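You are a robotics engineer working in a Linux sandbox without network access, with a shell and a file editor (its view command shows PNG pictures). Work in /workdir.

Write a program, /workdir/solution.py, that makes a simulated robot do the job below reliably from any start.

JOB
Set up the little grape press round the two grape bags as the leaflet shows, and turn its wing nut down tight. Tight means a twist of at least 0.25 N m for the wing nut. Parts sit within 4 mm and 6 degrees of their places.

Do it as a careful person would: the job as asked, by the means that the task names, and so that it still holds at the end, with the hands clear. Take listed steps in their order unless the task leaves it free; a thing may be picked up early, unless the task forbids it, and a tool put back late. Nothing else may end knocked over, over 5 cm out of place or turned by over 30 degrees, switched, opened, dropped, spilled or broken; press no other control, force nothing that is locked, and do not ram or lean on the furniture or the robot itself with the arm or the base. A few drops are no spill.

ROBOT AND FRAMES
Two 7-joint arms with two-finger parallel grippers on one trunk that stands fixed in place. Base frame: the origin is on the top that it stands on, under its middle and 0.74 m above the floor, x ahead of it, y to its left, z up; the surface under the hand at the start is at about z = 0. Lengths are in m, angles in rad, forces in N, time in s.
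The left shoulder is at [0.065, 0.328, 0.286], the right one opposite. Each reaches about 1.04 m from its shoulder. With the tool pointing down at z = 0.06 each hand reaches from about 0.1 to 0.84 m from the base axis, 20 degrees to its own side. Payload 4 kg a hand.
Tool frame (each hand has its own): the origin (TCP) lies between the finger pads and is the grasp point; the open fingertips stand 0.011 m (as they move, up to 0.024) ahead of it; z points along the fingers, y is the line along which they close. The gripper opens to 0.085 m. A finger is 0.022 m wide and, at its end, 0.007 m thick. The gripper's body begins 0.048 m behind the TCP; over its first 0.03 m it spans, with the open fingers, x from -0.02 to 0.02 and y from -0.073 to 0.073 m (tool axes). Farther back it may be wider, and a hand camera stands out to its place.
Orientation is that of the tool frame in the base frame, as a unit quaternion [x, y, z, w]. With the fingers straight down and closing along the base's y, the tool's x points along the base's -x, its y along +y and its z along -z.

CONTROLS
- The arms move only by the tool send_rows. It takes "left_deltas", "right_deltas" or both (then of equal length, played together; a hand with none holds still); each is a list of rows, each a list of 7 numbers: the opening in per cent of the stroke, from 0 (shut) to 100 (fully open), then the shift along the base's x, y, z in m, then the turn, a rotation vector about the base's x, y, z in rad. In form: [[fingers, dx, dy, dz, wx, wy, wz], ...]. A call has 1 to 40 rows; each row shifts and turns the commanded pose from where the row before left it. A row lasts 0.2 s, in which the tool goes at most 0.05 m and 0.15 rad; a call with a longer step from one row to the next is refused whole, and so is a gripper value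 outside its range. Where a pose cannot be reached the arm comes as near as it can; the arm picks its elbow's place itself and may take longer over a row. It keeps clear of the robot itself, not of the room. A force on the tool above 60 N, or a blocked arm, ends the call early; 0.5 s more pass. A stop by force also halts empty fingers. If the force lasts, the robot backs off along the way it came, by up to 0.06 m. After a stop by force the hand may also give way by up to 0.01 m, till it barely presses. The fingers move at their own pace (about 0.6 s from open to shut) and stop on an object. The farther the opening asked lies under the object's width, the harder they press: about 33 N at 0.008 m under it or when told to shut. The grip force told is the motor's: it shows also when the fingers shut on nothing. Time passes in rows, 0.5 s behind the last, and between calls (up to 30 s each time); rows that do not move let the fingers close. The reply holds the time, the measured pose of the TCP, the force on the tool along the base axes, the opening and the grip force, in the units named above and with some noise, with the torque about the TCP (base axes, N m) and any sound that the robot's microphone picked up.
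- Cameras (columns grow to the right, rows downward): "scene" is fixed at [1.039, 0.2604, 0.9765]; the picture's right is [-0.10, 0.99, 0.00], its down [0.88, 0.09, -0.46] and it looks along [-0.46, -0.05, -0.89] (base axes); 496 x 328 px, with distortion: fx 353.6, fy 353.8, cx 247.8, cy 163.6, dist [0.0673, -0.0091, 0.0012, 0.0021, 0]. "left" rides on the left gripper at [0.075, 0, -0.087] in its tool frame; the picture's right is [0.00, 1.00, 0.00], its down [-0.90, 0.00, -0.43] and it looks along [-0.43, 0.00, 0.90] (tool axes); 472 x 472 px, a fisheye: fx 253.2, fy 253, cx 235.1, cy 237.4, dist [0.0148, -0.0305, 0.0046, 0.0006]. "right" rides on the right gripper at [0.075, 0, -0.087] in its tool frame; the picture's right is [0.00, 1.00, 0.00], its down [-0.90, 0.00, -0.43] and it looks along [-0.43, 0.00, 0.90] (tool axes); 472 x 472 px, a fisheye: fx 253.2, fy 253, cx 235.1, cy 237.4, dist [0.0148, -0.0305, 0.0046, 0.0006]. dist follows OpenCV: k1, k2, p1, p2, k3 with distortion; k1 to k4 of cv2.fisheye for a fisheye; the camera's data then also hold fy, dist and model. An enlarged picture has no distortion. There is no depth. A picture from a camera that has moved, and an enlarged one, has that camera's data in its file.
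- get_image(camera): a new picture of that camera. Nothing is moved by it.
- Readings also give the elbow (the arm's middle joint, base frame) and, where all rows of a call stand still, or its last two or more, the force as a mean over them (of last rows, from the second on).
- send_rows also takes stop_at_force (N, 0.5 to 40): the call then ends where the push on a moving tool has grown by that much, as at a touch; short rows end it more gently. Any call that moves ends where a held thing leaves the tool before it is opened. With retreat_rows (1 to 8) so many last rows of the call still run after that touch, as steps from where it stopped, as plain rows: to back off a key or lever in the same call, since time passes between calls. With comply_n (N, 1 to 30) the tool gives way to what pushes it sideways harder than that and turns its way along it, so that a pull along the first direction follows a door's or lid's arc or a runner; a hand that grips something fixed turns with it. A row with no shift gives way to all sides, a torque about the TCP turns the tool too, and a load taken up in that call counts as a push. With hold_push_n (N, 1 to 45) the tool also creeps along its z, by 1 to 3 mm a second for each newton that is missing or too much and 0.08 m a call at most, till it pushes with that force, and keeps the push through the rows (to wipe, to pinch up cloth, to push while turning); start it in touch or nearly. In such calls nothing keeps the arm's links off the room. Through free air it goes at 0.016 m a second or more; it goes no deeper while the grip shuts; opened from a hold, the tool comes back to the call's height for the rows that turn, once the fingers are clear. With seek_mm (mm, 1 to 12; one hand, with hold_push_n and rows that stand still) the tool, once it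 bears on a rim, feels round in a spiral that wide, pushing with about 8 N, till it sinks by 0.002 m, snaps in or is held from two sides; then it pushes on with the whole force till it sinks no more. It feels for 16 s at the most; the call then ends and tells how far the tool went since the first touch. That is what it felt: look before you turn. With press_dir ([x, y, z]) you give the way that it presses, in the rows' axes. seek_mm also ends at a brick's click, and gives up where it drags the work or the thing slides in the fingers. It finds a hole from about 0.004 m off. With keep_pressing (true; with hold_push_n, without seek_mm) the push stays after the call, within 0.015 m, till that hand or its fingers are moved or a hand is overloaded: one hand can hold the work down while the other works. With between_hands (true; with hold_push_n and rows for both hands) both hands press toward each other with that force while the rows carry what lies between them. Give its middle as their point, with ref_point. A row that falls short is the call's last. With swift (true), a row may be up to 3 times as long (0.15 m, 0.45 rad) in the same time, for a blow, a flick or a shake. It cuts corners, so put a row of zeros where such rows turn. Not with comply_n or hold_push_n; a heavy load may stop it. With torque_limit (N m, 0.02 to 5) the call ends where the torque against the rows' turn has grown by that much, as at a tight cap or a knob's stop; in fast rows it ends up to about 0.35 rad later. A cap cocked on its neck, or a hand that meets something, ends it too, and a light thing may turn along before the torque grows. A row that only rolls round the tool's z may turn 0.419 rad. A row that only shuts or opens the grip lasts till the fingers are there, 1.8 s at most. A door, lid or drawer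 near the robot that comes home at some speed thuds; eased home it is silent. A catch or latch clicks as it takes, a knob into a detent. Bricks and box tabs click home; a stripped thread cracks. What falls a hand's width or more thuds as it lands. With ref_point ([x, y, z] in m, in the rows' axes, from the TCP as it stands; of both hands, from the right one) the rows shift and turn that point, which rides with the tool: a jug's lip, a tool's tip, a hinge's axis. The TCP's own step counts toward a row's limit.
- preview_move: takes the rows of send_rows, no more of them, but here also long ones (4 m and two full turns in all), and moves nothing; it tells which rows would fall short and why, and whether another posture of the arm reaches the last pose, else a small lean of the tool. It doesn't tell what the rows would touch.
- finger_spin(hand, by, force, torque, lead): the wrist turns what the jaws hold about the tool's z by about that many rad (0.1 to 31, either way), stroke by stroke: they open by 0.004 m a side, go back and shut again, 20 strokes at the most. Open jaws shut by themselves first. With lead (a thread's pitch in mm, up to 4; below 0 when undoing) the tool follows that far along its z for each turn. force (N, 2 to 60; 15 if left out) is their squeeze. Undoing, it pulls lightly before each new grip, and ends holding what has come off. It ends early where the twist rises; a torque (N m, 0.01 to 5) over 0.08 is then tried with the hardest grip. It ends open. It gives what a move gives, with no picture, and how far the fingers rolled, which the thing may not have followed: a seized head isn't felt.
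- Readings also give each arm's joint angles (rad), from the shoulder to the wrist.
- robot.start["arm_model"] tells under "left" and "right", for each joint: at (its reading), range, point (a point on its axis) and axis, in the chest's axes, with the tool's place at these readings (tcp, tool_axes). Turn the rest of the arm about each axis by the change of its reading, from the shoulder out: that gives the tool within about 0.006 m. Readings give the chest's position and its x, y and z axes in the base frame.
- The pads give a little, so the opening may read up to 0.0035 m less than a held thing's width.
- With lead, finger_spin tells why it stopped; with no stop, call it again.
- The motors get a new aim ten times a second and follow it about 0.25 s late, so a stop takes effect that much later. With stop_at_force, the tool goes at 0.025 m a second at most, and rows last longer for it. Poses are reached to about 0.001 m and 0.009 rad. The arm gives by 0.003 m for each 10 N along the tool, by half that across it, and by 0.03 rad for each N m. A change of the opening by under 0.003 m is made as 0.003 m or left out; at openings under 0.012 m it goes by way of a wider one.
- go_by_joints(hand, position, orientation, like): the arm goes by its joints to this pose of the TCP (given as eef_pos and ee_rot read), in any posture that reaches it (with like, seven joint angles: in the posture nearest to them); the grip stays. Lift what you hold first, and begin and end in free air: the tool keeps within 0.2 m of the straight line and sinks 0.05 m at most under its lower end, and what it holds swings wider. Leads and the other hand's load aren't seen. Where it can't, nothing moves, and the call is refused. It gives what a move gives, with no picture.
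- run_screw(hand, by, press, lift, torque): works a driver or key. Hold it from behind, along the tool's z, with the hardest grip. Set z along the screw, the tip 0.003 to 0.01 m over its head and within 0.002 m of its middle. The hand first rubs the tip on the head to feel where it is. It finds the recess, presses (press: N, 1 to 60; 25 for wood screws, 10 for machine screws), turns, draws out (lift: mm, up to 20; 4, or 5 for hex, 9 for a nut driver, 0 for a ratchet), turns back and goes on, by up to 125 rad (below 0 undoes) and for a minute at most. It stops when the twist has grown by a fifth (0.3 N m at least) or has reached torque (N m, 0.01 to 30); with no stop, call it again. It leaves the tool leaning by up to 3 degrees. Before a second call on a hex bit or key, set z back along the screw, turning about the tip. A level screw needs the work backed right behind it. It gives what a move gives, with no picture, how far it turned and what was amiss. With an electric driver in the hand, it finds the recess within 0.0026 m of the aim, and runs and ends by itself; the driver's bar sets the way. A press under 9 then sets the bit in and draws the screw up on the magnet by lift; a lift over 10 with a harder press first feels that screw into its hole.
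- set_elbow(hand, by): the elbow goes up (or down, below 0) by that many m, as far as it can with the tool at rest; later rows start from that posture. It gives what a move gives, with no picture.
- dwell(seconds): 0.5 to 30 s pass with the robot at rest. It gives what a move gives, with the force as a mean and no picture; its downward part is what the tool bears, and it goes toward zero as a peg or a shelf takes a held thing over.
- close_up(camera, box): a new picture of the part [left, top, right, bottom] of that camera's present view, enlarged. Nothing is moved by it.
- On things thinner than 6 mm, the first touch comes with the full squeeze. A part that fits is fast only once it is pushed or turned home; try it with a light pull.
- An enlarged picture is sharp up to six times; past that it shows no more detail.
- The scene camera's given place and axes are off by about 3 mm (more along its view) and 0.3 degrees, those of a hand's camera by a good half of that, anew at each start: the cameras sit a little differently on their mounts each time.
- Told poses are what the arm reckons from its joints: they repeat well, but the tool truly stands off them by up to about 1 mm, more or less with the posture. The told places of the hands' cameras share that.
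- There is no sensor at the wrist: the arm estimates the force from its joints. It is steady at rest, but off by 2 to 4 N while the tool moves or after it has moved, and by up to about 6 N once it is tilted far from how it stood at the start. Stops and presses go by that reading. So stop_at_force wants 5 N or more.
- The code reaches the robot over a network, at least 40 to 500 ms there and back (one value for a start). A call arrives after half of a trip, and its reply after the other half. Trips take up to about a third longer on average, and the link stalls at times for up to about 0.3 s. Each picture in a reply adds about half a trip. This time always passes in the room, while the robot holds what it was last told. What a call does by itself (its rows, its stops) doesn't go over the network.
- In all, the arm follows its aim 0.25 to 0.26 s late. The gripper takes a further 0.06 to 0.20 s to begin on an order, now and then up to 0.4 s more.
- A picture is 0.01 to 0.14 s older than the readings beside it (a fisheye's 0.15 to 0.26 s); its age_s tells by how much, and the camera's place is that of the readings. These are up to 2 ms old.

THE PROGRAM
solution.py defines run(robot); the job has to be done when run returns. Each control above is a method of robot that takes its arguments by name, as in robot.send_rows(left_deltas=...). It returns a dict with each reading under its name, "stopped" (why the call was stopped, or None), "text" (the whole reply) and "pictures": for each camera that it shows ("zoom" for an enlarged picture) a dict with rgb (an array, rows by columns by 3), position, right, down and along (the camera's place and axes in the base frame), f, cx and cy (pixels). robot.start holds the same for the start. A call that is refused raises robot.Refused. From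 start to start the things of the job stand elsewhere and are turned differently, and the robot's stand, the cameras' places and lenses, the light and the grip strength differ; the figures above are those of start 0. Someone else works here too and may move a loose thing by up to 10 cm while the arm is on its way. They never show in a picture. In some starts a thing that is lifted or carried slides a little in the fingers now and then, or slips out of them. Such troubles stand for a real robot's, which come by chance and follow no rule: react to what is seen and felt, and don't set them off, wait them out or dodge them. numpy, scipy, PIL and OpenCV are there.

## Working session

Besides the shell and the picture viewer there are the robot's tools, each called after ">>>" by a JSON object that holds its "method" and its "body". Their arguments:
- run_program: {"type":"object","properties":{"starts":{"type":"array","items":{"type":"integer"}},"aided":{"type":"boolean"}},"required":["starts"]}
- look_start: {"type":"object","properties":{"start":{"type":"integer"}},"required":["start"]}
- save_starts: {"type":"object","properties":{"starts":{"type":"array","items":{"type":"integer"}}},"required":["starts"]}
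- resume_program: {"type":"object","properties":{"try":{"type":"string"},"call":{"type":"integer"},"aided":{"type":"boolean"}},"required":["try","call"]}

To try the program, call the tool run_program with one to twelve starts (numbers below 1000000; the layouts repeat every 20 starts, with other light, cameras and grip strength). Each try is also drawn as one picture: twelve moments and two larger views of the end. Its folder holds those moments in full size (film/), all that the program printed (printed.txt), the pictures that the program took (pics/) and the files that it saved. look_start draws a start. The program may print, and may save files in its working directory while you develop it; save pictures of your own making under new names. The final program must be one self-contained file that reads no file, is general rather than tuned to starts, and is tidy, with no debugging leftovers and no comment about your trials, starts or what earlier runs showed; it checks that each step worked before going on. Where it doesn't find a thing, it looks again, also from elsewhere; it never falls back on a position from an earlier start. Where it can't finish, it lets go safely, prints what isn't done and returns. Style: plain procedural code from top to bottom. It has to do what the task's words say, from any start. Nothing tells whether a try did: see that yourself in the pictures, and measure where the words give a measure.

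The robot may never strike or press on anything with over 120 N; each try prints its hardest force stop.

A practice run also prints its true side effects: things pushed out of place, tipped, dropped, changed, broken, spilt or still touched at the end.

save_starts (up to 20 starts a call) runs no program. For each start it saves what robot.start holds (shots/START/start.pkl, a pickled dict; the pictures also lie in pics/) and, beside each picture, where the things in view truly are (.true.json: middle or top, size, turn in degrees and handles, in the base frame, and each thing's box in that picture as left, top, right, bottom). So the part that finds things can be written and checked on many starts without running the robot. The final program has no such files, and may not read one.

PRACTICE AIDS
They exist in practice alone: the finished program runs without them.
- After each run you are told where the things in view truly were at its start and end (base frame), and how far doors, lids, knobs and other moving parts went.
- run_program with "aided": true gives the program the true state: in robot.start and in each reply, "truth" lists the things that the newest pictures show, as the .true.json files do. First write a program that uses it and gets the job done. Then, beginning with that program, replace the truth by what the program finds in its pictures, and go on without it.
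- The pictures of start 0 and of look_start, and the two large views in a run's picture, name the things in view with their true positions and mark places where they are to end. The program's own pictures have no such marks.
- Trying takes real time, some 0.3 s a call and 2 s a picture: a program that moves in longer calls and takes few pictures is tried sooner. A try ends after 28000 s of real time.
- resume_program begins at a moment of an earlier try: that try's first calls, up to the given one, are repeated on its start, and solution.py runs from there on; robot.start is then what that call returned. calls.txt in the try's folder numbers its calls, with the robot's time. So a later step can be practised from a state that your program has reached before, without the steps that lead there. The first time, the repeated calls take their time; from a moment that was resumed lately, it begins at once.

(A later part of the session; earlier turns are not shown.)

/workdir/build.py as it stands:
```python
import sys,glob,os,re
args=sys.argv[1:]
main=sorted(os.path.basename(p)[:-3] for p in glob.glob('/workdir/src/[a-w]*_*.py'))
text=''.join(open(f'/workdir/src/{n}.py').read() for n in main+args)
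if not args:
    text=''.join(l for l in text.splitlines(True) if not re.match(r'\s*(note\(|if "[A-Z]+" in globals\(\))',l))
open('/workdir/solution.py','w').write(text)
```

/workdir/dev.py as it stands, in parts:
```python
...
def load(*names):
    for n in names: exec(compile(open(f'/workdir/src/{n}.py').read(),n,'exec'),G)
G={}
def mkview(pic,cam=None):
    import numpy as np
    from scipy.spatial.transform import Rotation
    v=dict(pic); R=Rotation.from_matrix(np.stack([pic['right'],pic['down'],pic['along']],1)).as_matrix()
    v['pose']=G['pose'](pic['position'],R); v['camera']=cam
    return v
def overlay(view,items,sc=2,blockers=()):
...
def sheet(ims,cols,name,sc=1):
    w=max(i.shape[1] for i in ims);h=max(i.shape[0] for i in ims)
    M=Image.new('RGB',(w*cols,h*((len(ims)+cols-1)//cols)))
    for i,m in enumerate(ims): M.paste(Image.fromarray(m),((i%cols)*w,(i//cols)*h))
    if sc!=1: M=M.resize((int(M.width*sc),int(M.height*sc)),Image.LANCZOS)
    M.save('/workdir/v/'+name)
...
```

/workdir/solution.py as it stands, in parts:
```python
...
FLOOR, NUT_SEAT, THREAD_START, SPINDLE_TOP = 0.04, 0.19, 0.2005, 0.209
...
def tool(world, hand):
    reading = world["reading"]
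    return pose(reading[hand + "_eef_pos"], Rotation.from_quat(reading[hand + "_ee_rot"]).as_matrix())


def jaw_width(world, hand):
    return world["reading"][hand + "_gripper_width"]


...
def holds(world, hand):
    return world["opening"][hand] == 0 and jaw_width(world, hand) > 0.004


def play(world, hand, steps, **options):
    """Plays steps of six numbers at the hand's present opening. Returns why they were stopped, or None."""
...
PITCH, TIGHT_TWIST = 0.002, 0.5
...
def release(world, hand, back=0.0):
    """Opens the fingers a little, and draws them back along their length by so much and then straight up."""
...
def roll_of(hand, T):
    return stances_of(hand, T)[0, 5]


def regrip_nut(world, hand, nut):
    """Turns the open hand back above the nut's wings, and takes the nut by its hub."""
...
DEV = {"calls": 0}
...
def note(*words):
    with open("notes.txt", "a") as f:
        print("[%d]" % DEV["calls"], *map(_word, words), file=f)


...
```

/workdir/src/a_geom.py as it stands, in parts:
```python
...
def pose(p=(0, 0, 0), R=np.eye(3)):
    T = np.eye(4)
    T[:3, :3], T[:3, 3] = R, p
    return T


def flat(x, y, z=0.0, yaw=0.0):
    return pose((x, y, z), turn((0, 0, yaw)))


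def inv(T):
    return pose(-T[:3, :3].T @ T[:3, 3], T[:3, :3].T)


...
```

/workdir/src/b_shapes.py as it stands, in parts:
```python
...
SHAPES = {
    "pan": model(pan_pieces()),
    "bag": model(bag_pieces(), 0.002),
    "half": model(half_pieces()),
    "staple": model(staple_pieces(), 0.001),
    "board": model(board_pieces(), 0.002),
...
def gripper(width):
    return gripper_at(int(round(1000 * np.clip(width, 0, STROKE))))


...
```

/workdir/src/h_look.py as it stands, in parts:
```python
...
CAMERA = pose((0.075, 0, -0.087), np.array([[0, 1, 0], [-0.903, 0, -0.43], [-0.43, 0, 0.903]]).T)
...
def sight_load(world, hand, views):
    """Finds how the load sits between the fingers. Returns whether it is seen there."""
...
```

```bash
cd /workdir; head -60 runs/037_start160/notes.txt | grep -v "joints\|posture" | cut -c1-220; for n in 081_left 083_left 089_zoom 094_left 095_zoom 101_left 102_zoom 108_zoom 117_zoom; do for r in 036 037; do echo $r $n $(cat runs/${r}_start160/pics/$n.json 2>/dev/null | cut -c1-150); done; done
```

```text
[29] calibrate right [((0.94), 737), ((0.93), 757), ((0.94), 774)]
[29]   mount [1.803, 1.945, -2.191] [0.099, -0.117, -0.071] pan [0.415, 0.165] 49.07 [-0.122, 0.013, -0.025, 0.093, 0.085, -0.024, 0.029, -0.098, 0.101]
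[38] calibrate left [((0.93), 759), ((0.95), 753), ((0.95), 756)]
[38]   mount [-0.265, -0.25, 0.898] [-0.033, -0.019, -0.009] pan [0.415, 0.166] 49.22 [-0.059, -0.008, 0.023, 0.034, 0.064, -0.01, 0.025, -0.056, -0.029]
[38] [('bag', [0.65, 0.181], 140), ('bag', [0.289, -0.07], 128), ('plate', [0.14, 0.166], 0), ('pan', [0.425, 0.158], 49), ('board', [0.707, 0.288], -54), ('block', [0.354, -0.001], 157), ('board', [0.186, -0.253], -156)
[38] plan bag left 1.8 [0.65, 0.181, 0.0] 0.062 [-0.171, 0.527, 0.061, 0.0, -0.209, -0.525] False
[40] locate bag 1.0 109 2 2.469
[42] locate bag 1.0 108 2 0.039
[45] grip 0.039 36.1 [0.0, 0.007]
[47] load bag 1.0 0 1 [-0.181, 1.361] [-0.183, -0.811, 0.046] [-0.433, -1.956, 0.125] w 0.039
[50] load bag 1.0 0 1 [0.45, 0.696] [0.259, 0.322, 0.36] [0.066, 0.307, -0.089] w 0.039
[50] press 0.95 0 [-0.171, -0.212, 0.0] 0.0 0.16
[53] lower [-0.81, 0.156, 0.217] None [-0.9, -2.2, -1.7]
[57] press 0.98 0 [0.101, 0.212, 0.0] 0.0 0.002
[57] check bag 1.0 0 [-0.805, 0.281, -0.199] [0.278, -0.04, 0.411]
[57] plan bag left 4.0 [0.289, -0.07, 0.0] 0.062 [-1.011, 0.649, 0.027, 0.0, 0.524, 0.096] False
[59] locate bag 0.99 150 2 1.586
[61] locate bag 1.0 148 2 0.149
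[64] grip 0.039 35.5 [0.001, 0.004]
[66] load bag 0.93 0 1 [0.557, 1.915] [-0.106, -1.306, 0.034] [-0.168, 0.678, 0.119] w 0.039
036 081_left {"position": [0.3027, -0.0915, 0.235], "right": [-0.785, -0.6196, 0.0013], "down": [-0.6027, 0.7641, 0.2302], "along": [-0.1436, 0.1799, -0.9732], "f"
037 081_left
036 083_left {"position": [0.3048, -0.0914, 0.1793], "right": [-0.7857, -0.6186, 0.0057], "down": [-0.6001, 0.7643, 0.2361], "along": [-0.1504, 0.1821, -0.9718], "
037 083_left
036 089_zoom {"position": [0.3055, -0.0918, 0.169], "right": [-0.7864, -0.6177, 0.004], "down": [-0.5999, 0.7653, 0.2333], "along": [-0.1471, 0.1811, -0.9725], "f"
037 089_zoom
036 094_left {"position": [0.3428, 0.1584, 0.2278], "right": [0.7677, -0.6408, 0.0039], "down": [-0.5911, -0.7105, -0.382], "along": [0.2475, 0.291, -0.9241], "f":
037 094_left
036 095_zoom {"position": [0.3428, 0.1584, 0.2278], "right": [0.7677, -0.6408, 0.0039], "down": [-0.591, -0.7105, -0.3821], "along": [0.2475, 0.291, -0.9241], "f":
037 095_zoom
036 101_left {"position": [0.3421, 0.1571, 0.2265], "right": [0.7679, -0.6407, -0.0026], "down": [-0.5924, -0.7086, -0.3833], "along": [0.2437, 0.2959, -0.9236], "
037 101_left {"position": [0.5955, 0.471, 0.2498], "right": [0.8839, -0.4676, 0.0045], "down": [-0.4641, -0.8763, 0.1292], "along": [-0.0564, -0.1163, -0.9916], "f
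036 102_zoom {"position": [0.3421, 0.1571, 0.2265], "right": [0.7679, -0.6406, -0.0026], "down": [-0.5924, -0.7086, -0.3833], "along": [0.2437, 0.2959, -0.9236], "
037 102_zoom
036 108_zoom {"position": [0.3435, 0.1571, 0.2264], "right": [0.7694, -0.6387, -0.0058], "down": [-0.5913, -0.7088, -0.3847], "along": [0.2416, 0.2995, -0.923], "f
037 108_zoom
036 117_zoom {"position": [0.4098, -0.0779, 0.1968], "right": [-0.4841, -0.875, -0.0063], "down": [-0.8056, 0.4484, -0.3871], "along": [0.3416, -0.1822, -0.9221],
037 117_zoom
```

```bash
cd /workdir && sed -n 60,75p runs/037_start160/notes.txt | cut -c1-200;  grep -n "\[6[6-9]\]\|\[7[0-9]\]" runs/037_start160/notes.txt | grep -v "joints\|posture" | cut -c1-200; cat dev.py showview.py; cat src/a_geom.py src/c_fit.py
```

```text
[67] posture [-0.224, 0.013, 0.333, 0.01, -0.158, 0.089, 0.173]
[69] load bag 0.93 0 1 [0.808, 1.481] [0.241, -0.001, 0.274] [0.007, -0.121, -0.161] w 0.039
[69] press 0.81 0 [0.024, 0.455, 0.0] 0.0 -0.145
[72] lower [0.004, 0.204, 0.345] None [-0.1, 0.4, -2.0]
[76] press 0.87 0 [-0.428, 0.278, 0.0] 0.0 -0.103
[76] check bag 0.98 0 [0.019, 0.409, -0.893] [0.051, 0.01, -0.18]
[76] plan half left 1.0 [0.515, 0.469, 0.0] 0.04 [0.035, 0.47, 0.117, 0.0, -0.314, 1.048] False
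[77] joints left [-0.452, 0.067, 0.709, 0.017, -0.496, -0.032, 0.425]
[78] posture [-0.172, 0.002, 0.262, 0.01, -0.168, -0.032, 0.143]
[79] locate half 0.94 502 2 0.437
[81] locate half 0.87 525 2 0.106
[84] grip 0.011 35.2 [0.001, 0.007]
[86] load half 0.88 0 1 [0.173, 1.879] [-0.51, 1.398, -0.256] [0.746, -0.417, 0.147] w 0.011
[87] joints left [-0.163, 0.006, 0.251, 0.004, -0.151, -0.032, 0.129]
[87] posture [-0.163, 0.003, 0.251, 0.01, -0.146, -0.037, 0.132]
[89] load half 0.82 0 1 [-0.978, -1.188] [-0.507, -0.119, -0.377] [0.716, 3.479, 0.937] w 0.01
58:[66] load bag 0.93 0 1 [0.557, 1.915] [-0.106, -1.306, 0.034] [-0.168, 0.678, 0.119] w 0.039
61:[69] load bag 0.93 0 1 [0.808, 1.481] [0.241, -0.001, 0.274] [0.007, -0.121, -0.161] w 0.039
62:[69] press 0.81 0 [0.024, 0.455, 0.0] 0.0 -0.145
63:[72] lower [0.004, 0.204, 0.345] None [-0.1, 0.4, -2.0]
64:[76] press 0.87 0 [-0.428, 0.278, 0.0] 0.0 -0.103
65:[76] check bag 0.98 0 [0.019, 0.409, -0.893] [0.051, 0.01, -0.18]
66:[76] plan half left 1.0 [0.515, 0.469, 0.0] 0.04 [0.035, 0.47, 0.117, 0.0, -0.314, 1.048] False
69:[79] locate half 0.94 502 2 0.437
import pickle,json,glob,sys,time
from PIL import Image
def load(*names):
    for n in names: exec(compile(open(f'/workdir/src/{n}.py').read(),n,'exec'),G)
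G={}
def mkview(pic,cam=None):
    import numpy as np
    from scipy.spatial.transform import Rotation
    v=dict(pic); R=Rotation.from_matrix(np.stack([pic['right'],pic['down'],pic['along']],1)).as_matrix()
    v['pose']=G['pose'](pic['position'],R); v['camera']=cam
    return v
def overlay(view,items,sc=2,blockers=()):
    import numpy as np,cv2
    im=cv2.resize(view['rgb'],None,fx=sc,fy=sc,interpolation=cv2.INTER_CUBIC)
    for k,(m,T) in enumerate(items):
        i=G['seen_edges'](view,m,T,blockers)
        if not len(i): continue
        for p in G['project'](view,G['apply'](T,m['points'][i])):
            cv2.circle(im,(int(((p[0]+.5)*sc-.5)*16),int(((p[1]+.5)*sc-.5)*16)),int(8*sc),[(0,255,0),(255,255,0),(0,255,255)][k%3],-1,cv2.LINE_AA,4)
    return im
def sheet(ims,cols,name,sc=1):
    w=max(i.shape[1] for i in ims);h=max(i.shape[0] for i in ims)
    M=Image.new('RGB',(w*cols,h*((len(ims)+cols-1)//cols)))
    for i,m in enumerate(ims): M.paste(Image.fromarray(m),((i%cols)*w,(i//cols)*h))
    if sc!=1: M=M.resize((int(M.width*sc),int(M.height*sc)),Image.LANCZOS)
    M.save('/workdir/v/'+name)
NAME={'press pan':'pan','basket half':'half','staple':'staple','grape bag':'bag','press board':'board','press block':'block','thrust plate':'plate','wing nut':'nut','leaflet':'leaflet'}
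def truth_poses(things):
    import numpy as np
    out=[]
    for t in things:
        k=NAME.get(t['name'])
        if not k: continue
        m=G['SHAPES'][k]['middle'] if k!='leaflet' else np.zeros(3)
        out.append((k,G['flat'](*t['centre'][:2],t['foot_top_z'][0],np.radians(t['yaw']))@G['flat'](-m[0],-m[1]),t))
    return out
def start_truth(s):
    seen={}
    for c in ('scene','left','right'):
        for t in json.load(open(f'/workdir/shots/{s}/pics/000_{c}.true.json'))['things']: seen[tuple(t['centre'])]=t
    return truth_poses(seen.values())
def layout(s):
    import numpy as np
    th=[{'kind':k,'pose':T} for k,T,_ in start_truth(s)]
    st=[t['pose'] for t in th if t['kind']=='staple']
    th.append({'kind':'holder','pose':G['flat'](*((st[0]+st[1])[:2,3]/2),0,G['yaw_of'](st[0])+np.pi/2)})
    return th
from dev import *
load('a_geom','b_shapes','c_fit'); globals().update(G)
def getview(run,n):
    d=pickle.load(open(f'runs/{run}/view{n:04d}.pkl','rb'));v=d['view'];v['rgb']=cv2.imread(f'runs/{run}/view{n:04d}.png')[...,::-1].copy()
    v['blockers']=[(gripper(d['width']),d['tool'],.0015)] if d['tool'] is not None else []
    return v,d
if __name__=='__main__':
    run=sys.argv[1];ims=[]
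    for n in sys.argv[2:]:
        raw=n.endswith('r');v,d=getview(run,int(n.rstrip('r')))
        items=[(SHAPES[t['kind']],t['pose']) for t in d['things'] if t['kind']!='leaflet']
        im=cv2.resize(v['rgb'],None,fx=1.4,fy=1.4,interpolation=cv2.INTER_CUBIC)
        for k,(m,T) in enumerate([] if raw else items):
            i=seen_edges(v,m,T,[(a,b,0) for j,(a,b) in enumerate(items) if j!=k])
            for p in (project(v,apply(T,m['points'][i])) if len(i) else []): cv2.circle(im,tuple(int(((c+.5)*1.4-.5)*16) for c in p),13,[(0,255,0),(255,255,0),(0,255,255)][k%3],-1,cv2.LINE_AA,4)
        cv2.putText(im,n,(5,20),0,.7,(255,255,255),2);ims.append(im)
    sheet(ims,min(3,len(ims)),'a.png')
"""Sets up the little grape press round its two bags, and turns the wing nut down tight.

The hands' cameras find the parts by colour and outline, and solid models of the parts are fitted to the edges in the
pictures. Step by step, as the leaflet shows, a part is picked up, sighted in the fingers together with the press,
lowered by feel and looked at in its place. A part that was moved or has fallen is searched for and taken up again.
"""
import functools
import itertools

import cv2
import numpy as np
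from scipy.spatial.transform import Rotation, Slerp

UP = np.array([0.0, 0.0, 1.0])
HANDS = ("left", "right")
CONTRAST = np.array([[0.33, 1.0, 0.0], [0.33, -1.0, -1.0], [0.33, 0.0, 1.0]], np.float32)


# ---------------------------------------------------------------- poses

def unit(v):
    v = np.asarray(v, float)
    return v / (np.linalg.norm(v, axis=-1, keepdims=True) + 1e-12)


def turn(vec):
    """Rotation matrix of a rotation vector."""
    return cv2.Rodrigues(np.asarray(vec, float))[0]


def rotvec(R):
    return Rotation.from_matrix(R).as_rotvec()


def pose(p=(0, 0, 0), R=np.eye(3)):
    T = np.eye(4)
    T[:3, :3], T[:3, 3] = R, p
    return T


def flat(x, y, z=0.0, yaw=0.0):
    return pose((x, y, z), turn((0, 0, yaw)))


def inv(T):
    return pose(-T[:3, :3].T @ T[:3, 3], T[:3, :3].T)


def apply(T, points):
    return np.asarray(points, float) @ T[:3, :3].T + T[:3, 3]


def shifted(T, by):
    return pose(T[:3, 3] + by, T[:3, :3])


def twisted(T, twist, about):
    """T shifted by twist[:3] and turned by twist[3:] about a point."""
    R = turn(twist[3:])
    return pose(about + twist[:3] + R @ (T[:3, 3] - about), R @ T[:3, :3])


def yaw_of(T):
    return np.arctan2(T[1, 0], T[0, 0])


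def wrap(angle, period=2 * np.pi):
    return (angle + period / 2) % period - period / 2


def gap(A, B):
    """Distance and angle between two poses."""
    return np.linalg.norm(A[:3, 3] - B[:3, 3]), np.linalg.norm(rotvec(A[:3, :3].T @ B[:3, :3]))


# ---------------------------------------------------------------- solids

def loft(rings, colour, solid=True, edges=True):
    """A piece stretched over rings of equally many corners: its faces, edges and corners."""
    V = np.array(rings, float)
    caps = [unit(np.cross(r - r.mean(0), np.roll(r, -1, 0) - r.mean(0)).sum(0)) for r in (V[0], V[-1])]
    if caps[1] @ (V[-1].mean(0) - V[0].mean(0)) < 0:
        return loft(V[:, ::-1], colour, solid, edges)
    W = np.roll(V, -1, 1)
    side = unit(np.cross(W[1:] - V[:-1], V[1:] - W[:-1]))
    faces = np.concatenate([np.broadcast_to(-caps[0], V[:1].shape), side, np.broadcast_to(caps[1], V[:1].shape)])
    lines = np.concatenate([np.stack([V, W, faces[:-1], faces[1:]], 2).reshape(-1, 4, 3),
                            np.stack([V[:-1], V[1:], side, np.roll(side, 1, 1)], 2).reshape(-1, 4, 3)])
    corners = V.reshape(-1, 3)
    normals = np.concatenate([[-caps[0], caps[1]], side.reshape(-1, 3)])
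    return {"corners": corners, "normals": normals, "offsets": (corners @ normals.T).max(0), "colour": colour,
            "solid": solid, "rings": V, "lines": lines if edges else lines[:0], "middle": corners.mean(0),
            "radius": np.linalg.norm(corners - corners.mean(0), axis=1).max()}


def prism(outline, z0, z1, colour, place=np.eye(4), **options):
    rings = [apply(place, np.c_[outline, np.broadcast_to(z, len(outline))]) for z in (z0, z1)]
    return loft(rings, colour, **options)


def rectangle(x0, x1, y0, y1):
    return np.array([[x0, y0], [x1, y0], [x1, y1], [x0, y1]])


def arc(radius, a0, a1, count):
    a = np.linspace(a0, a1, count)
    return radius * np.c_[np.cos(a), np.sin(a)]


def circle(radius, count=24, at=(0, 0)):
    return arc(radius, 0, 2 * np.pi, count + 1)[:-1] + at


def bore(outline, z):
    """The rim of a hole in a face that looks up."""
    piece = prism(outline, z - 1e-4, z, None, solid=False)
    top = piece["lines"][len(outline):2 * len(outline)].copy()
    top[:, 2] = unit(UP + 0.02 * top[:, 2])
    return dict(piece, lines=top, hole=True)


def model(pieces, spacing=0.003):
    """Pieces joined to a model, with points sampled along their edges."""
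    lines = np.concatenate([p["lines"] for p in pieces])
    owner = np.concatenate([np.full(len(p["lines"]), i) for i, p in enumerate(pieces)])
    bend = np.array([-1 if p.get("smooth") else 2 if p.get("hole") else 0.6 for p in pieces])
    crease = (lines[:, 2] * lines[:, 3]).sum(1) < bend[owner]
    counts = np.maximum(1, np.round(np.linalg.norm(lines[:, 1] - lines[:, 0], axis=1) / spacing)).astype(int)
    line = np.repeat(np.arange(len(lines)), counts)
    part = np.concatenate([(np.arange(n) + 0.5) / n for n in counts] + [np.zeros(0)])
    corners = np.concatenate([p["corners"] for p in pieces])
    middle = (corners.min(0) + corners.max(0)) / 2
    return {"pieces": pieces, "line": line, "part": part, "owner": owner[line], "crease": crease[line],
            "points": lines[line, 0] + part[:, None] * (lines[line, 1] - lines[line, 0]),
            "runs": unit(lines[line, 1] - lines[line, 0]), "faces": lines[line, 2:],
            "corners": corners, "middle": middle, "radius": np.linalg.norm(corners - middle, axis=1).max()}


def hidden(points, eye, blockers):
    """Which points lie behind a solid of the blockers (model, pose, growth), seen from the eye."""
    out = np.zeros(len(points), bool)
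    for shape, T, growth in blockers:
        back = inv(T)
        e = apply(back, eye)
        rays = apply(back, points) - e
        length = np.linalg.norm(rays, axis=1)
        rays /= length[:, None]
        for piece in shape["pieces"]:
            if not piece["solid"]:
                continue
            to = piece["middle"] - e
            near = np.flatnonzero(~out & (to @ to - (rays @ to) ** 2 < (piece["radius"] + abs(growth)) ** 2))
            if len(near):
                slope = rays[near] @ piece["normals"].T
                cross = (piece["offsets"] + growth - piece["normals"] @ e) / np.where(slope == 0, 1e-12, slope)
                enter = np.where(slope < 0, cross, 0).max(1)
                leave = np.where(slope >= 0, cross, 9).min(1)
                out[near] = enter < np.minimum(leave, length[near] - 0.0005)
    return out


# ---------------------------------------------------------------- fitting models to pictures

def project(view, points):
    """Pixels of points given in the base frame."""
    x, y, z = apply(inv(view["pose"]), np.atleast_2d(points)).T
    k = view.get("dist")
    if view.get("model") == "fisheye":
        r = np.hypot(x, y) + 1e-12
        a = np.arctan2(r, z)
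        scale = a * (1 + a * a * (k[0] + a * a * (k[1] + a * a * (k[2] + a * a * k[3])))) / r
        u, v = x * scale, y * scale
    else:
        u, v = x / np.maximum(z, 1e-3), y / np.maximum(z, 1e-3)
        if k is not None:
            r2 = np.minimum(u * u + v * v, 2.0)
            scale = 1 + r2 * (k[0] + r2 * (k[1] + r2 * k[4]))
            u, v = (u * scale + 2 * k[2] * u * v + k[3] * (r2 + 2 * u * u),
                    v * scale + 2 * k[3] * u * v + k[2] * (r2 + 2 * v * v))
    return np.stack([view["cx"] + view["f"] * u, view["cy"] + view.get("fy", view["f"]) * v], 1)


def in_picture(view, pixels, border=3):
    rows, cols = view["rgb"].shape[:2]
    inside = ((pixels >= border) & (pixels <= np.array([cols, rows]) - 1 - border)).all(1)
    if view.get("model") == "fisheye":
        inside &= np.hypot(pixels[:, 0] - view["cx"], pixels[:, 1] - view["cy"]) < 1.08 * view["f"]
    return inside


def sample(image, pixels):
    flat_pixels = np.asarray(pixels, np.float32).reshape(-1, 2)
    padded = np.resize(flat_pixels, (len(flat_pixels) // 1000 + 1, 1000, 2))
    values = cv2.remap(image, padded, None, cv2.INTER_LINEAR, borderMode=cv2.BORDER_REPLICATE)
    return values.reshape(-1, *image.shape[2:])[:len(flat_pixels)].reshape(*pixels.shape[:-1], *image.shape[2:])


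def seen_edges(view, shape, T, blockers=()):
    """Indices of the model's edge points that a view shows."""
    eye = view["pose"][:3, 3]
    facing = np.einsum("nfk,nk->nf", shape["faces"], apply(inv(T), eye) - shape["points"]) > 0
    index = np.flatnonzero((facing[:, 0] != facing[:, 1]) | (shape["crease"] & facing[:, 0]))
    index = index[in_picture(view, project(view, apply(T, shape["points"][index])))]
    blockers = [(shape, T, -0.0002), *blockers, *view.get("blockers", ())]
    return index[~hidden(apply(T, shape["points"][index]), eye, blockers)]


def edge_profiles(view, shape, T, reach, blockers=()):
    """Contrast across each visible edge, out to reach metres on either side, and how a shift moves the edge."""
    index = seen_edges(view, shape, T, blockers)
    points = apply(T, shape["points"][index])
    pixels = project(view, points)
    moves = np.stack([project(view, points + 1e-5 * axis) - pixels for axis in np.eye(3)], 2) / 1e-5
    along = np.einsum("nij,nj->ni", moves, shape["runs"][index] @ T[:3, :3].T)
    scale = np.linalg.norm(moves, axis=(1, 2)) / np.sqrt(2)
    keep = np.linalg.norm(along, axis=1) > 0.25 * scale
    if keep.sum() < 5:
        return None
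    index, points, pixels, moves, along = index[keep], points[keep], pixels[keep], moves[keep], unit(along[keep])
    across = np.stack([along[:, 1], -along[:, 0]], 1)
    scale = float(np.median(scale))
    step = max(0.6, reach * scale / 28)
    count = int(max(6, reach * scale / step)) + 2
    offsets = step * np.arange(-count, count + 1)
    image = cv2.GaussianBlur(view["rgb"].astype(np.float32), (0, 0), max(0.7, 0.7 * step))
    line = pixels[:, None] + offsets[None, :, None] * across[:, None]
    spread = max(1.0, 0.001 * scale)
    colour = sum(sample(image, line + s * spread * along[:, None]) for s in (-1, 0, 1)) / 3
    change = (colour[:, 2:] - colour[:, :-2]) @ CONTRAST / (colour[:, 1:-1].mean(2, keepdims=True) + 25)
    strength = np.linalg.norm(change, axis=2) * max(1.0, 1.1 / step)
    return {"index": index, "points": points, "pixels": pixels, "across": across, "strength": strength, "step": step,
            "scale": scale, "slope": np.einsum("ni,nij->nj", across, moves)}


def edge_peaks(profile):
    """Offsets in pixels of the contrast peaks across each edge, and how much each counts (0 to 1)."""
    s = profile["strength"]
    before, here, after = s[:, :-2], s[:, 1:-1], s[:, 2:]
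    fine = np.clip(0.5 * (before - after) / np.minimum(before - 2 * here + after, -1e-9), -0.5, 0.5)
    offsets = (np.arange(here.shape[1]) - here.shape[1] // 2 + fine) * profile["step"]
    weight = here ** 2 / (here ** 2 + 0.07 ** 2) * (0.6 + 0.4 * here / (here + 0.3))
    return offsets, np.where((here >= before) & (here > after), weight, 0)


def pull(profile, moved, width):
    """For edges moved by so many pixels: what is left to the nearest good peak, and its weight."""
    if "peaks" not in profile:
        profile["peaks"] = edge_peaks(profile)
    offsets, weight = profile["peaks"]
    rest = offsets - moved[:, None]
    near = weight * np.exp(-0.5 * (rest / width) ** 2)
    rows, best = np.arange(len(rest)), near.argmax(1)
    return rest[rows, best], near[rows, best]


def twist_slope(profile, about):
    return np.c_[profile["slope"], np.cross(profile["points"] - about, profile["slope"])]


def freedom(shifts, degrees, axes=np.eye(3)):
    """Twists by which a pose is unsure: shifts along and turns about the given axes."""
    spans = np.zeros((6, 6))
    spans[:3, :3], spans[3:, 3:] = axes * shifts, axes * np.radians(degrees)
    return spans[:, np.abs(spans).sum(0) > 0]


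def coarse_search(profiles, spans, about, size):
    """The twist, out of a grid over the three widest freedoms, that lays the most edges on contrast."""
    moves = np.linalg.norm(spans[:3], axis=0) + size * np.linalg.norm(spans[3:], axis=0)
    wide = np.argsort(-moves)[:3]
    cell = max(0.0006, (np.prod(2 * moves[wide]) / 6000) ** (1 / len(wide)))
    grid = np.array(list(itertools.product(*[np.linspace(-1, 1, 2 * int(m / cell) + 1) * (m >= cell)
                                             for m in moves[wide]])))
    twists = grid @ spans[:, wide].T
    total, count = np.zeros(len(grid)), 0
    for profile in profiles:
        some = slice(None, None, len(profile["index"]) // 300 + 1)
        weight = edge_peaks(profile)[1][some]
        width = max(0.6 * cell * profile["scale"] / profile["step"], 1.0)
        places = np.arange(weight.shape[1])
        near = (weight[:, None, :] * np.exp(-0.5 * ((places[:, None] - places) / width) ** 2)).max(2)
        near[:, [0, -1]] = 0
        moved = twist_slope(profile, about)[some] @ twists.T / profile["step"] + len(places) // 2
        total += np.take_along_axis(near, np.clip(np.rint(moved), 0, len(places) - 1).astype(int), 1).sum(0)
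        count += len(near)
    return twists[np.argmax(total / count - 0.02 * (grid ** 2).sum(1))]


def fit(views, shape, T, spans, blockers=(), about=None, search=True):
    """Moves a model within its freedoms till its edges lie on those in the views.

    Returns the pose, the share of its visible edge points that found an edge, and their number."""
    start, anchor = T, shape["middle"] if about is None else apply(inv(T), about)
    size = 0.7 * shape["radius"]
    for span in ((spans, 0.4 * spans) if search else ()):
        about = apply(T, anchor)
        reach = np.linalg.norm(span[:3], axis=0).max() * 1.4 + size * np.linalg.norm(span[3:], axis=0).max()
        profiles = [p for p in (edge_profiles(v, shape, T, reach + 0.001, blockers) for v in views) if p]
        if profiles:
            T = twisted(T, coarse_search(profiles, span, about, size), about)
    share, count = 0.0, 0
    for width in (0.0009, 0.0005, 0.00035):
        about = apply(T, anchor)
        profiles = [p for p in (edge_profiles(v, shape, T, 4 * width, blockers) for v in views) if p]
        if not profiles:
            return start, 0.0, 0
        so_far = np.r_[about - apply(start, anchor), rotvec(T[:3, :3] @ start[:3, :3].T)]
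        so_far = np.linalg.lstsq(spans, so_far, rcond=None)[0]
        x = np.zeros(spans.shape[1])
        for _ in range(5):
            normal, right, found = 4 * np.eye(len(x)), -4 * (so_far + x), []
            for profile in profiles:
                slope = twist_slope(profile, about) @ spans
                pixels = max(width * profile["scale"], 0.8)
                rest, weight = pull(profile, slope @ x, pixels)
                found.append(weight)
                weight = weight / max(0.0007 * profile["scale"], 1.5) ** 2
                normal += slope.T @ (weight[:, None] * slope)
                right += slope.T @ (weight * rest)
            x += np.linalg.solve(normal, right)
        T = twisted(T, spans @ x, about)
        share, count = np.mean(np.concatenate(found) > 0.15), sum(map(len, found))
    return T, share, count
```

```bash
cd /workdir && cat > t_160.py <<'E'
from dev import *
load('a_geom','b_shapes','c_fit','d_find','e_reach','f_plan','g_move','h_look'); globals().update(G)
np.set_printoptions(precision=2,suppress=True,linewidth=200)
G['note']=lambda *w: print(*[np.round(x,3) if isinstance(x,(np.ndarray,float)) else x for x in w])
def pic(run,name,width,mount=np.eye(4)):
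    d=json.load(open(f'runs/{run}/pics/{name}.json')); d['rgb']=cv2.imread(f'runs/{run}/pics/{name}.png')[...,::-1].copy()
    v=mkview(d); T=v['pose']@inv(CAMERA); v['pose']=v['pose']@mount; v['blockers']=[(gripper(width),T,.0015)]
    return v,T
def fake(T,width,thing):
    return {'reading':{'left_eef_pos':T[:3,3],'left_ee_rot':Rotation.from_matrix(T[:3,:3]).as_quat(),'left_gripper_width':width},'opening':{'left':0},'load':thing}
if __name__=='__main__':
    M=pose(np.array([-0.265,-0.25,0.898])/1000)
    v,T=pic('036_start160','089_zoom',.039,M)
    bag={'kind':'bag','held':inv(T)@flat(.2875,-.071,.025,np.radians(128)),'depth_error':None}
    print(bag['held']); ims=[]
    for n in ('089_zoom','095_zoom','102_zoom','108_zoom','117_zoom','123_zoom'):
        v,T=pic('036_start160',n,.039,M); print(n,sight_load(fake(T,.039,bag),'left',[v]), bag['pose'][:3,3], np.degrees(np.arccos(bag['pose'][2,2])))
        ims.append(overlay(v,[(SHAPES['bag'],bag['pose'])],1))
    sheet(ims,3,'a.png',.7)
E
python t_160.py; python - <<'E'
import re
for r in ('036','037'):
    print(r,[ (l.split()[0],l.split()[1],l.split()[3]) for l in open(f'/workdir/runs/{r}_start160/calls.txt').read().split('\n')[56:80]])
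E
```

```text
[[-0.98 -0.    0.21  0.02]
 [-0.    1.    0.    0.  ]
 [-0.21  0.   -0.98  0.05]
 [ 0.    0.    0.    1.  ]]
load bag 0.91 0 30 [ 2.   10.07] [-0.   -1.33  5.09] [ -0.1  -28.69  -0.77] w 0.039
089_zoom True [ 0.28 -0.06  0.01] 28.681408425644985
load bag 0.88 0 1 [0.02 3.03] [0.54 0.04 0.52] [-0.85 -7.38  1.13] w 0.039
095_zoom True [0.38 0.2  0.07] nan
load bag 0.78 0 1 [-0.13  1.31] [ 3.16 -0.72 -3.35] [-0.2  -3.78  0.47] w 0.039
102_zoom True [0.37 0.2  0.07] 3.7030378241395594
load bag 0.94 0 30 [-1.88 12.19] [-6.01  0.12  3.23] [ 0.09 10.37  0.2 ] w 0.039
108_zoom True [0.38 0.2  0.07] 6.598799215387579
load bag 0.9 0 1 [2.18 2.79] [ 4.25 -0.01 -0.39] [-0.26 -8.07  0.3 ] w 0.039
117_zoom True [ 0.46 -0.1   0.04] 1.1386963653226567
load bag 0.8 0 1 [0.19 2.89] [0.5  0.34 0.5 ] [ 0.29 -1.41 -0.19] w 0.039
123_zoom True [ 0.46 -0.1   0.04] 2.2518170073006845
036 [('57', '150.2', 'send_rows'), ('58', '152.0', 'send_rows'), ('59', '153.7', 'send_rows'), ('60', '156.1', 'send_rows'), ('61', '156.2', 'get_image'), ('62', '163.2', 'send_rows'), ('63', '163.3', 'get_image'), ('64', '165.7', 'send_rows'), ('65', '165.8', 'get_image'), ('66', '167.1', 'send_rows'), ('67', '169.2', 'send_rows'), ('68', '170.6', 'send_rows'), ('69', '172.8', 'send_rows'), ('70', '172.9', 'close_up'), ('71', '182.5', 'send_rows'), ('72', '183.9', 'send_rows'), ('73', '186.1', 'set_elbow'), ('74', '186.2', 'get_image'), ('75', '186.2', 'close_up'), ('76', '188.0', 'send_rows'), ('77', '188.9', 'send_rows'), ('78', '190.2', 'send_rows'), ('79', '192.4', 'send_rows'), ('80', '192.5', 'get_image')]
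037 [('57', '150.9', 'get_image'), ('58', '159.0', 'send_rows'), ('59', '159.1', 'get_image'), ('60', '161.7', 'send_rows'), ('61', '161.8', 'get_image'), ('62', '163.1', 'send_rows'), ('63', '165.2', 'send_rows'), ('64', '166.8', 'send_rows'), ('65', '168.5', 'send_rows'), ('66', '168.6', 'close_up'), ('67', '177.5', 'send_rows'), ('68', '177.5', 'get_image'), ('69', '177.6', 'close_up'), ('70', '179.3', 'send_rows'), ('71', '180.3', 'send_rows'), ('72', '182.1', 'send_rows'), ('73', '183.6', 'send_rows'), ('74', '185.4', 'send_rows'), ('75', '187.8', 'send_rows'), ('76', '187.8', 'get_image'), ('77', '192.2', 'send_rows'), ('78', '193.9', 'set_elbow'), ('79', '193.9', 'get_image'), ('80', '196.7', 'send_rows')]/workdir/t_160.py:17: RuntimeWarning: invalid value encountered in arccos
  v,T=pic('036_start160',n,.039,M); print(n,sight_load(fake(T,.039,bag),'left',[v]), bag['pose'][:3,3], np.degrees(np.arccos(bag['pose'][2,2])))
```

```bash
cd /workdir && cat > t_yaw.py <<'E'
from dev import *
import numpy as np
for run in sys.argv[1:]:
    out=[]
    for f in sorted(glob.glob(f'runs/{run}/view*.pkl'))[-16:]:
        d=pickle.load(open(f,'rb')); tr=d['truth'] or []
        pan=[t for t in tr if t['name']=='press pan']
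        if not pan: continue
        w=lambda a,p=180:(a-pan[0]['yaw']+p/2)%p-p/2
        out.append((f[-8:-4],[round(w(t['yaw'],90)) for t in tr if t['name']=='press block' and t['centre'][2]>.14],[t['yaw'] for t in tr if t['name']=='thrust plate'],[round(t['centre'][2]*1000) for t in tr if t['name']=='wing nut']))
    print(run,*out,sep='\n  ')
E
python t_yaw.py 035_start157; grep "turn\|twist" runs/035_start157/notes.txt | cut -c1-170 | tail -16; for r in runs/035_*; do echo $r $(grep -c "turn True" $r/notes.txt) $(grep twist $r/notes.txt | awk '{printf "%s>%s ",$3,$4}'); done
```

```text
035_start157
  ('0301', [0, 1], [-174.0], [17])
  ('0306', [0, 1], [-174.0], [43])
  ('0309', [0, 1], [-174.0], [242])
  ('0310', [0, 1], [-174.0], [242])
  ('0318', [0, 1], [-174.0], [217])
  ('0326', [0, 1], [-174.0], [216])
  ('0334', [0, 1], [-174.0], [215])
  ('0342', [0, 1], [-174.0], [214])
  ('0350', [0, 1], [-174.0], [213])
  ('0358', [0, 1], [-174.0], [212])
  ('0366', [0, 1], [-174.0], [211])
  ('0374', [0, 1], [-174.0], [210])
  ('0382', [0, 1], [-174.0], [210])
  ('0390', [0, 1], [-174.0], [209])
  ('0398', [0, 1], [-174.0], [208])
  ('0406', [0, 1], [-174.0], [207])
[354] turn False -3.138 [380.432, 305.372, 194.969] [0.6, -0.4, 4.9] [0.33, 0.32, 0.06] None
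[362] turn False -3.12 [380.562, 305.305, 194.063] [-0.3, -0.7, 6.1] [0.4, 0.4, 0.16] None
[370] turn False -3.12 [380.455, 305.883, 193.109] [-4.0, 0.0, 7.2] [0.32, 0.13, 0.15] None
[378] turn False -3.128 [380.716, 304.985, 192.748] [-1.4, -3.6, 5.7] [0.16, 0.42, 0.23] None
[386] turn False -3.247 [380.791, 305.284, 191.489] [1.1, 0.5, 3.7] [-0.01, 0.06, 0.3] None
[394] turn False -3.128 [380.589, 305.021, 190.77] [-2.3, -1.4, 5.6] [0.25, 0.08, 0.07] None
[402] turn False -3.116 [380.804, 304.975, 189.527] [-0.6, 0.3, 2.7] [0.15, 0.06, 0.25] None
[410] turn False -0.423 [381.078, 305.484, 189.614] [0.9, -0.4, 2.9] [0.3, 0.45, -0.04] stopped in row 5 (left hand): the torque grew by the amount asked; the
[413] twist 0.36 0.28
[414] turn True -0.984 [380.984, 305.234, 189.414] [0.3, 0.0, 0.1] [0.0, 0.58, 0.44] None
[415] turn True -0.195 [380.817, 305.261, 189.414] [1.2, 1.1, -0.1] [0.12, 0.22, 0.28] stopped in row 10 (left hand): the torque grew by the amount asked; th
[418] twist 0.17 0.58
[419] turn True -0.144 [380.814, 305.285, 189.314] [1.3, 2.1, 0.2] [-0.05, 0.29, 0.27] stopped in row 8 (left hand): the torque grew by the amount asked; the
[422] twist 0.54 0.81
[423] turn True -0.008 [380.826, 305.345, 189.314] [1.3, 1.4, 0.7] [0.05, 0.3, 0.17] stopped in row 3 (left hand): the torque grew by the amount asked; the
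[426] twist 0.08 0.7
runs/035_start147 6 0.16>0.44 0.24>0.54 0.19>0.52 0.37>0.68 0.51>0.63 0.41>0.33 0.32>0.92
runs/035_start151 0 -0.15>0.38
runs/035_start152 8 0.03>0.17 0.3>0.7 0.37>0.18 0.38>0.82 0.49>0.82 0.43>0.47 0.66>0.15 0.54>1.01 0.53>1.09
runs/035_start153 5 0.11>0.26 0.34>0.25 0.2>0.27 0.16>0.3 0.34>0.54 0.19>0.74
runs/035_start154 4 0.04>0.21 0.19>0.45 0.15>0.53 0.15>0.87
runs/035_start155 11 0.13>-0.08 0.17>0.31 -0.17>0.2 0.07>0.66
runs/035_start156 5 -0.18>0.08 0.27>0.29 0.0>0.32 0.22>0.44 0.27>0.75 0.07>0.59
runs/035_start157 4 0.36>0.28 0.17>0.58 0.54>0.81 0.08>0.7
runs/035_start158 4 -0.23>0.15 0.1>0.03 0.36>-0.08 0.27>0.47 -0.29>0.56
runs/035_start159 11 0.13>0.37 0.17>0.39 0.12>0.45 -0.02>0.44 0.29>0.27 0.15>0.65 0.5>0.56 -0.03>0.42 0.22>0.35 0.37>0.59 0.4>0.55 -0.04>0.55
```

```bash
cd /workdir && cat > src/x_twist.py <<'E'


def screw_down(world, hand, nut):
    robot = world["robot"]
    for _ in range(70):
        if roll_of(hand, tool(world, hand)) < -1.35 or not holds(world, hand):
            release(world, hand)
            regrip_nut(world, hand, nut)
        if nut["pose"][2, 3] < NUT_SEAT + 0.0012:
            break
        T = tool(world, hand)
        rows = np.tile([0, 0, 0, 0, 0, -0.12], (min(40, int((roll_of(hand, T) + 1.6) / 0.12) + 1), 1))
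        stop = play(world, hand, rows, ref_point=(T[:3, :3] @ nut["held"][:3, 3] * (1, 1, 0)).tolist(), torque_limit=0.35, hold_push_n=6)
        nut["pose"] = tool(world, hand) @ nut["held"]
        note("turn", round(roll_of(hand, tool(world, hand)) - roll_of(hand, T), 3), nut["pose"][:3, 3] * 1000, world["reading"][hand + "_wrist_torque"], stop and stop[:70])
    recent = []
    for k in range(130):
        if roll_of(hand, tool(world, hand)) < -1.5:
            release(world, hand)
            regrip_nut(world, hand, nut)
            note("REGRIP")
        T = tool(world, hand)
        stop = play(world, hand, np.tile([0, 0, -0.0125 * PITCH / 6.28, 0, 0, -0.0125], (4, 1)), ref_point=(T[:3, :3] @ nut["held"][:3, 3] * (1, 1, 0)).tolist())
        nut["pose"] = tool(world, hand) @ nut["held"]
        tq = [world["reading"][hand + "_wrist_torque"][2]]
        for s in (0.5, 0.5, 2.0):
            world["reading"] = robot.dwell(seconds=s)
            tq.append(world["reading"][hand + "_wrist_torque"][2])
        if k % 2 == 0:
            robot.close_up(camera="scene", box=[100, 40, 400, 300])
        tr = DEV["truth"]
        note("STEP", round(roll_of(hand, tool(world, hand)), 3), np.array(tq), world["reading"][hand + "_ft_force"], round(jaw_width(world, hand), 4), [t["yaw"] for t in tr if t["name"] == "wing nut"], [t["yaw"] for t in tr if t["name"] == "thrust plate"], [t["yaw"] for t in tr if t["name"] == "press block"], stop and stop[:40])
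        recent.append(np.mean(tq))
        if k > 8 and np.mean(recent[-3:]) - np.mean(recent[:4]) > 1.1:
            break
    for k in range(8):
        play(world, hand, np.tile([0, 0, 0, 0, 0, 0.005], (4, 1)))
        world["reading"] = robot.dwell(seconds=0.5)
        note("BACK", round(roll_of(hand, tool(world, hand)), 3), world["reading"][hand + "_wrist_torque"][2])
E
python build.py x_twist x_dev && tail -5 solution.py | head -2
```

```text
        _run(Counting(robot))
    except Exception:
```

>>> {"method": "run_program", "body": {"starts": [166,157], "aided": true}}

```text
start 166: the program ran to its end; ended at 1546 s after 812 calls; force stops 0; side effects: none; picture: runs/038_start166/film.png
truly, at the start (base frame, m): press pan middle [0.363, 0.289, 0.105], turned 178.0 degrees; basket half middle [0.266, 0.048, 0.05], turned -83.0 degrees; staple middle [0.58, 0.258, 0.033], turned 180.0 degrees; grape bag middle [0.419, 0.087, 0.025], turned -122.0 degrees; press board middle [0.461, -0.05, 0.015], turned 97.0 degrees; press block middle [0.533, 0.174, 0.011], turned -50.0 degrees; press block middle [0.574, -0.002, 0.011], turned -125.0 degrees; basket half middle [0.318, 0.658, 0.05], turned -90.0 degrees; staple middle [0.58, 0.342, 0.033], turned 180.0 degrees; grape bag middle [0.418, 0.519, 0.025], turned -123.0 degrees; press board middle [0.489, 0.655, 0.015], turned -91.0 degrees; press block middle [0.582, 0.481, 0.011], turned 52.0 degrees; press block middle [0.618, 0.633, 0.011], turned -96.0 degrees; thrust plate middle [0.198, -0.138, 0.013], turned -83.0 degrees; wing nut middle [0.393, 0.817, 0.017], turned 128.0 degrees
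truly, at the end (base frame, m): press pan middle [0.363, 0.289, 0.105], turned 178.0 degrees; basket half middle [0.365, 0.316, 0.09], turned -3.0 degrees; staple middle [0.279, 0.281, 0.128], turned 177.0 degrees; press board middle [0.361, 0.246, 0.105], turned 175.0 degrees; press block middle [0.368, 0.305, 0.153], turned -11.0 degrees; press block middle [0.334, 0.279, 0.131], turned 83.0 degrees; basket half middle [0.361, 0.238, 0.09], turned 177.0 degrees; staple middle [0.447, 0.272, 0.128], turned 177.0 degrees; press board middle [0.367, 0.309, 0.105], turned -7.0 degrees; press block middle [0.391, 0.272, 0.131], turned -97.0 degrees; press block middle [0.357, 0.249, 0.153], turned -11.0 degrees; thrust plate middle [0.362, 0.277, 0.177], turned 84.0 degrees; wing nut middle [0.363, 0.277, 0.207], turned 104.0 degrees; leaflet middle [0.073, 0.629, 0.133], turned 92.0 degrees; back board middle [0.3, -0.895, 0.07], turned 90.0 degrees
The press is set up and its wing nut is tight.

start 157: the program ran to its end; ended at 1828 s after 901 calls; force stops 0; side effects: none; picture: runs/038_start157/film.png
truly, at the start (base frame, m): press pan middle [0.393, 0.305, 0.105], turned 88.0 degrees; basket half middle [0.228, 0.054, 0.05], turned -5.0 degrees; staple middle [0.58, 0.258, 0.033], turned -180.0 degrees; grape bag middle [0.412, 0.052, 0.025], turned -24.0 degrees; press board middle [0.462, -0.135, 0.015], turned 80.0 degrees; press block middle [0.571, 0.053, 0.011], turned 10.0 degrees; press block middle [0.579, -0.012, 0.011], turned -150.0 degrees; basket half middle [0.259, 0.569, 0.05], turned 84.0 degrees; staple middle [0.58, 0.342, 0.033], turned -180.0 degrees; grape bag middle [0.603, 0.619, 0.025], turned -81.0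 degrees; press board middle [0.443, 0.686, 0.015], turned 161.0 degrees; press block middle [0.49, 0.542, 0.011], turned -146.0 degrees; press block middle [0.375, 0.59, 0.011], turned -160.0 degrees; thrust plate middle [0.236, -0.082, 0.013], turned 98.0 degrees; wing nut middle [0.271, 0.75, 0.017], turned 113.0 degrees; leaflet middle [0.071, 0.618, 0.133], turned 89.0 degrees
truly, at the end (base frame, m): press pan middle [0.393, 0.305, 0.105], turned 88.0 degrees; basket half middle [0.42, 0.303, 0.09], turned -93.0 degrees; staple middle [0.385, 0.39, 0.128], turned -93.0 degrees; press board middle [0.348, 0.308, 0.105], turned 88.0 degrees; press block middle [0.382, 0.335, 0.131], turned -4.0 degrees; press block middle [0.378, 0.278, 0.131], turned -3.0 degrees; basket half middle [0.342, 0.307, 0.09], turned 87.0 degrees; staple middle [0.377, 0.22, 0.128], turned -92.0 degrees; press board middle [0.413, 0.304, 0.105], turned -94.0 degrees; press block middle [0.409, 0.303, 0.153], turned -93.0 degrees; press block middle [0.352, 0.309, 0.153], turned -93.0 degrees; thrust plate middle [0.381, 0.306, 0.177], turned -142.0 degrees; wing nut middle [0.381, 0.306, 0.207], turned 47.0 degrees; leaflet middle [0.071, 0.618, 0.133], turned 89.0 degrees; back board middle [0.3, -0.895, 0.07], turned 90.0 degrees
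Trouble: stopped in row 6 (left hand): the held thing left the tool; the commanded pose is now the measured one
Trouble: stopped in row 9 (left hand): the held thing left the tool; the commanded pose is now the measured one
Trouble: stopped in row 9 (left hand): the held thing left the tool; the commanded pose is now the measured one
The press is set up and its wing nut is tight.
```

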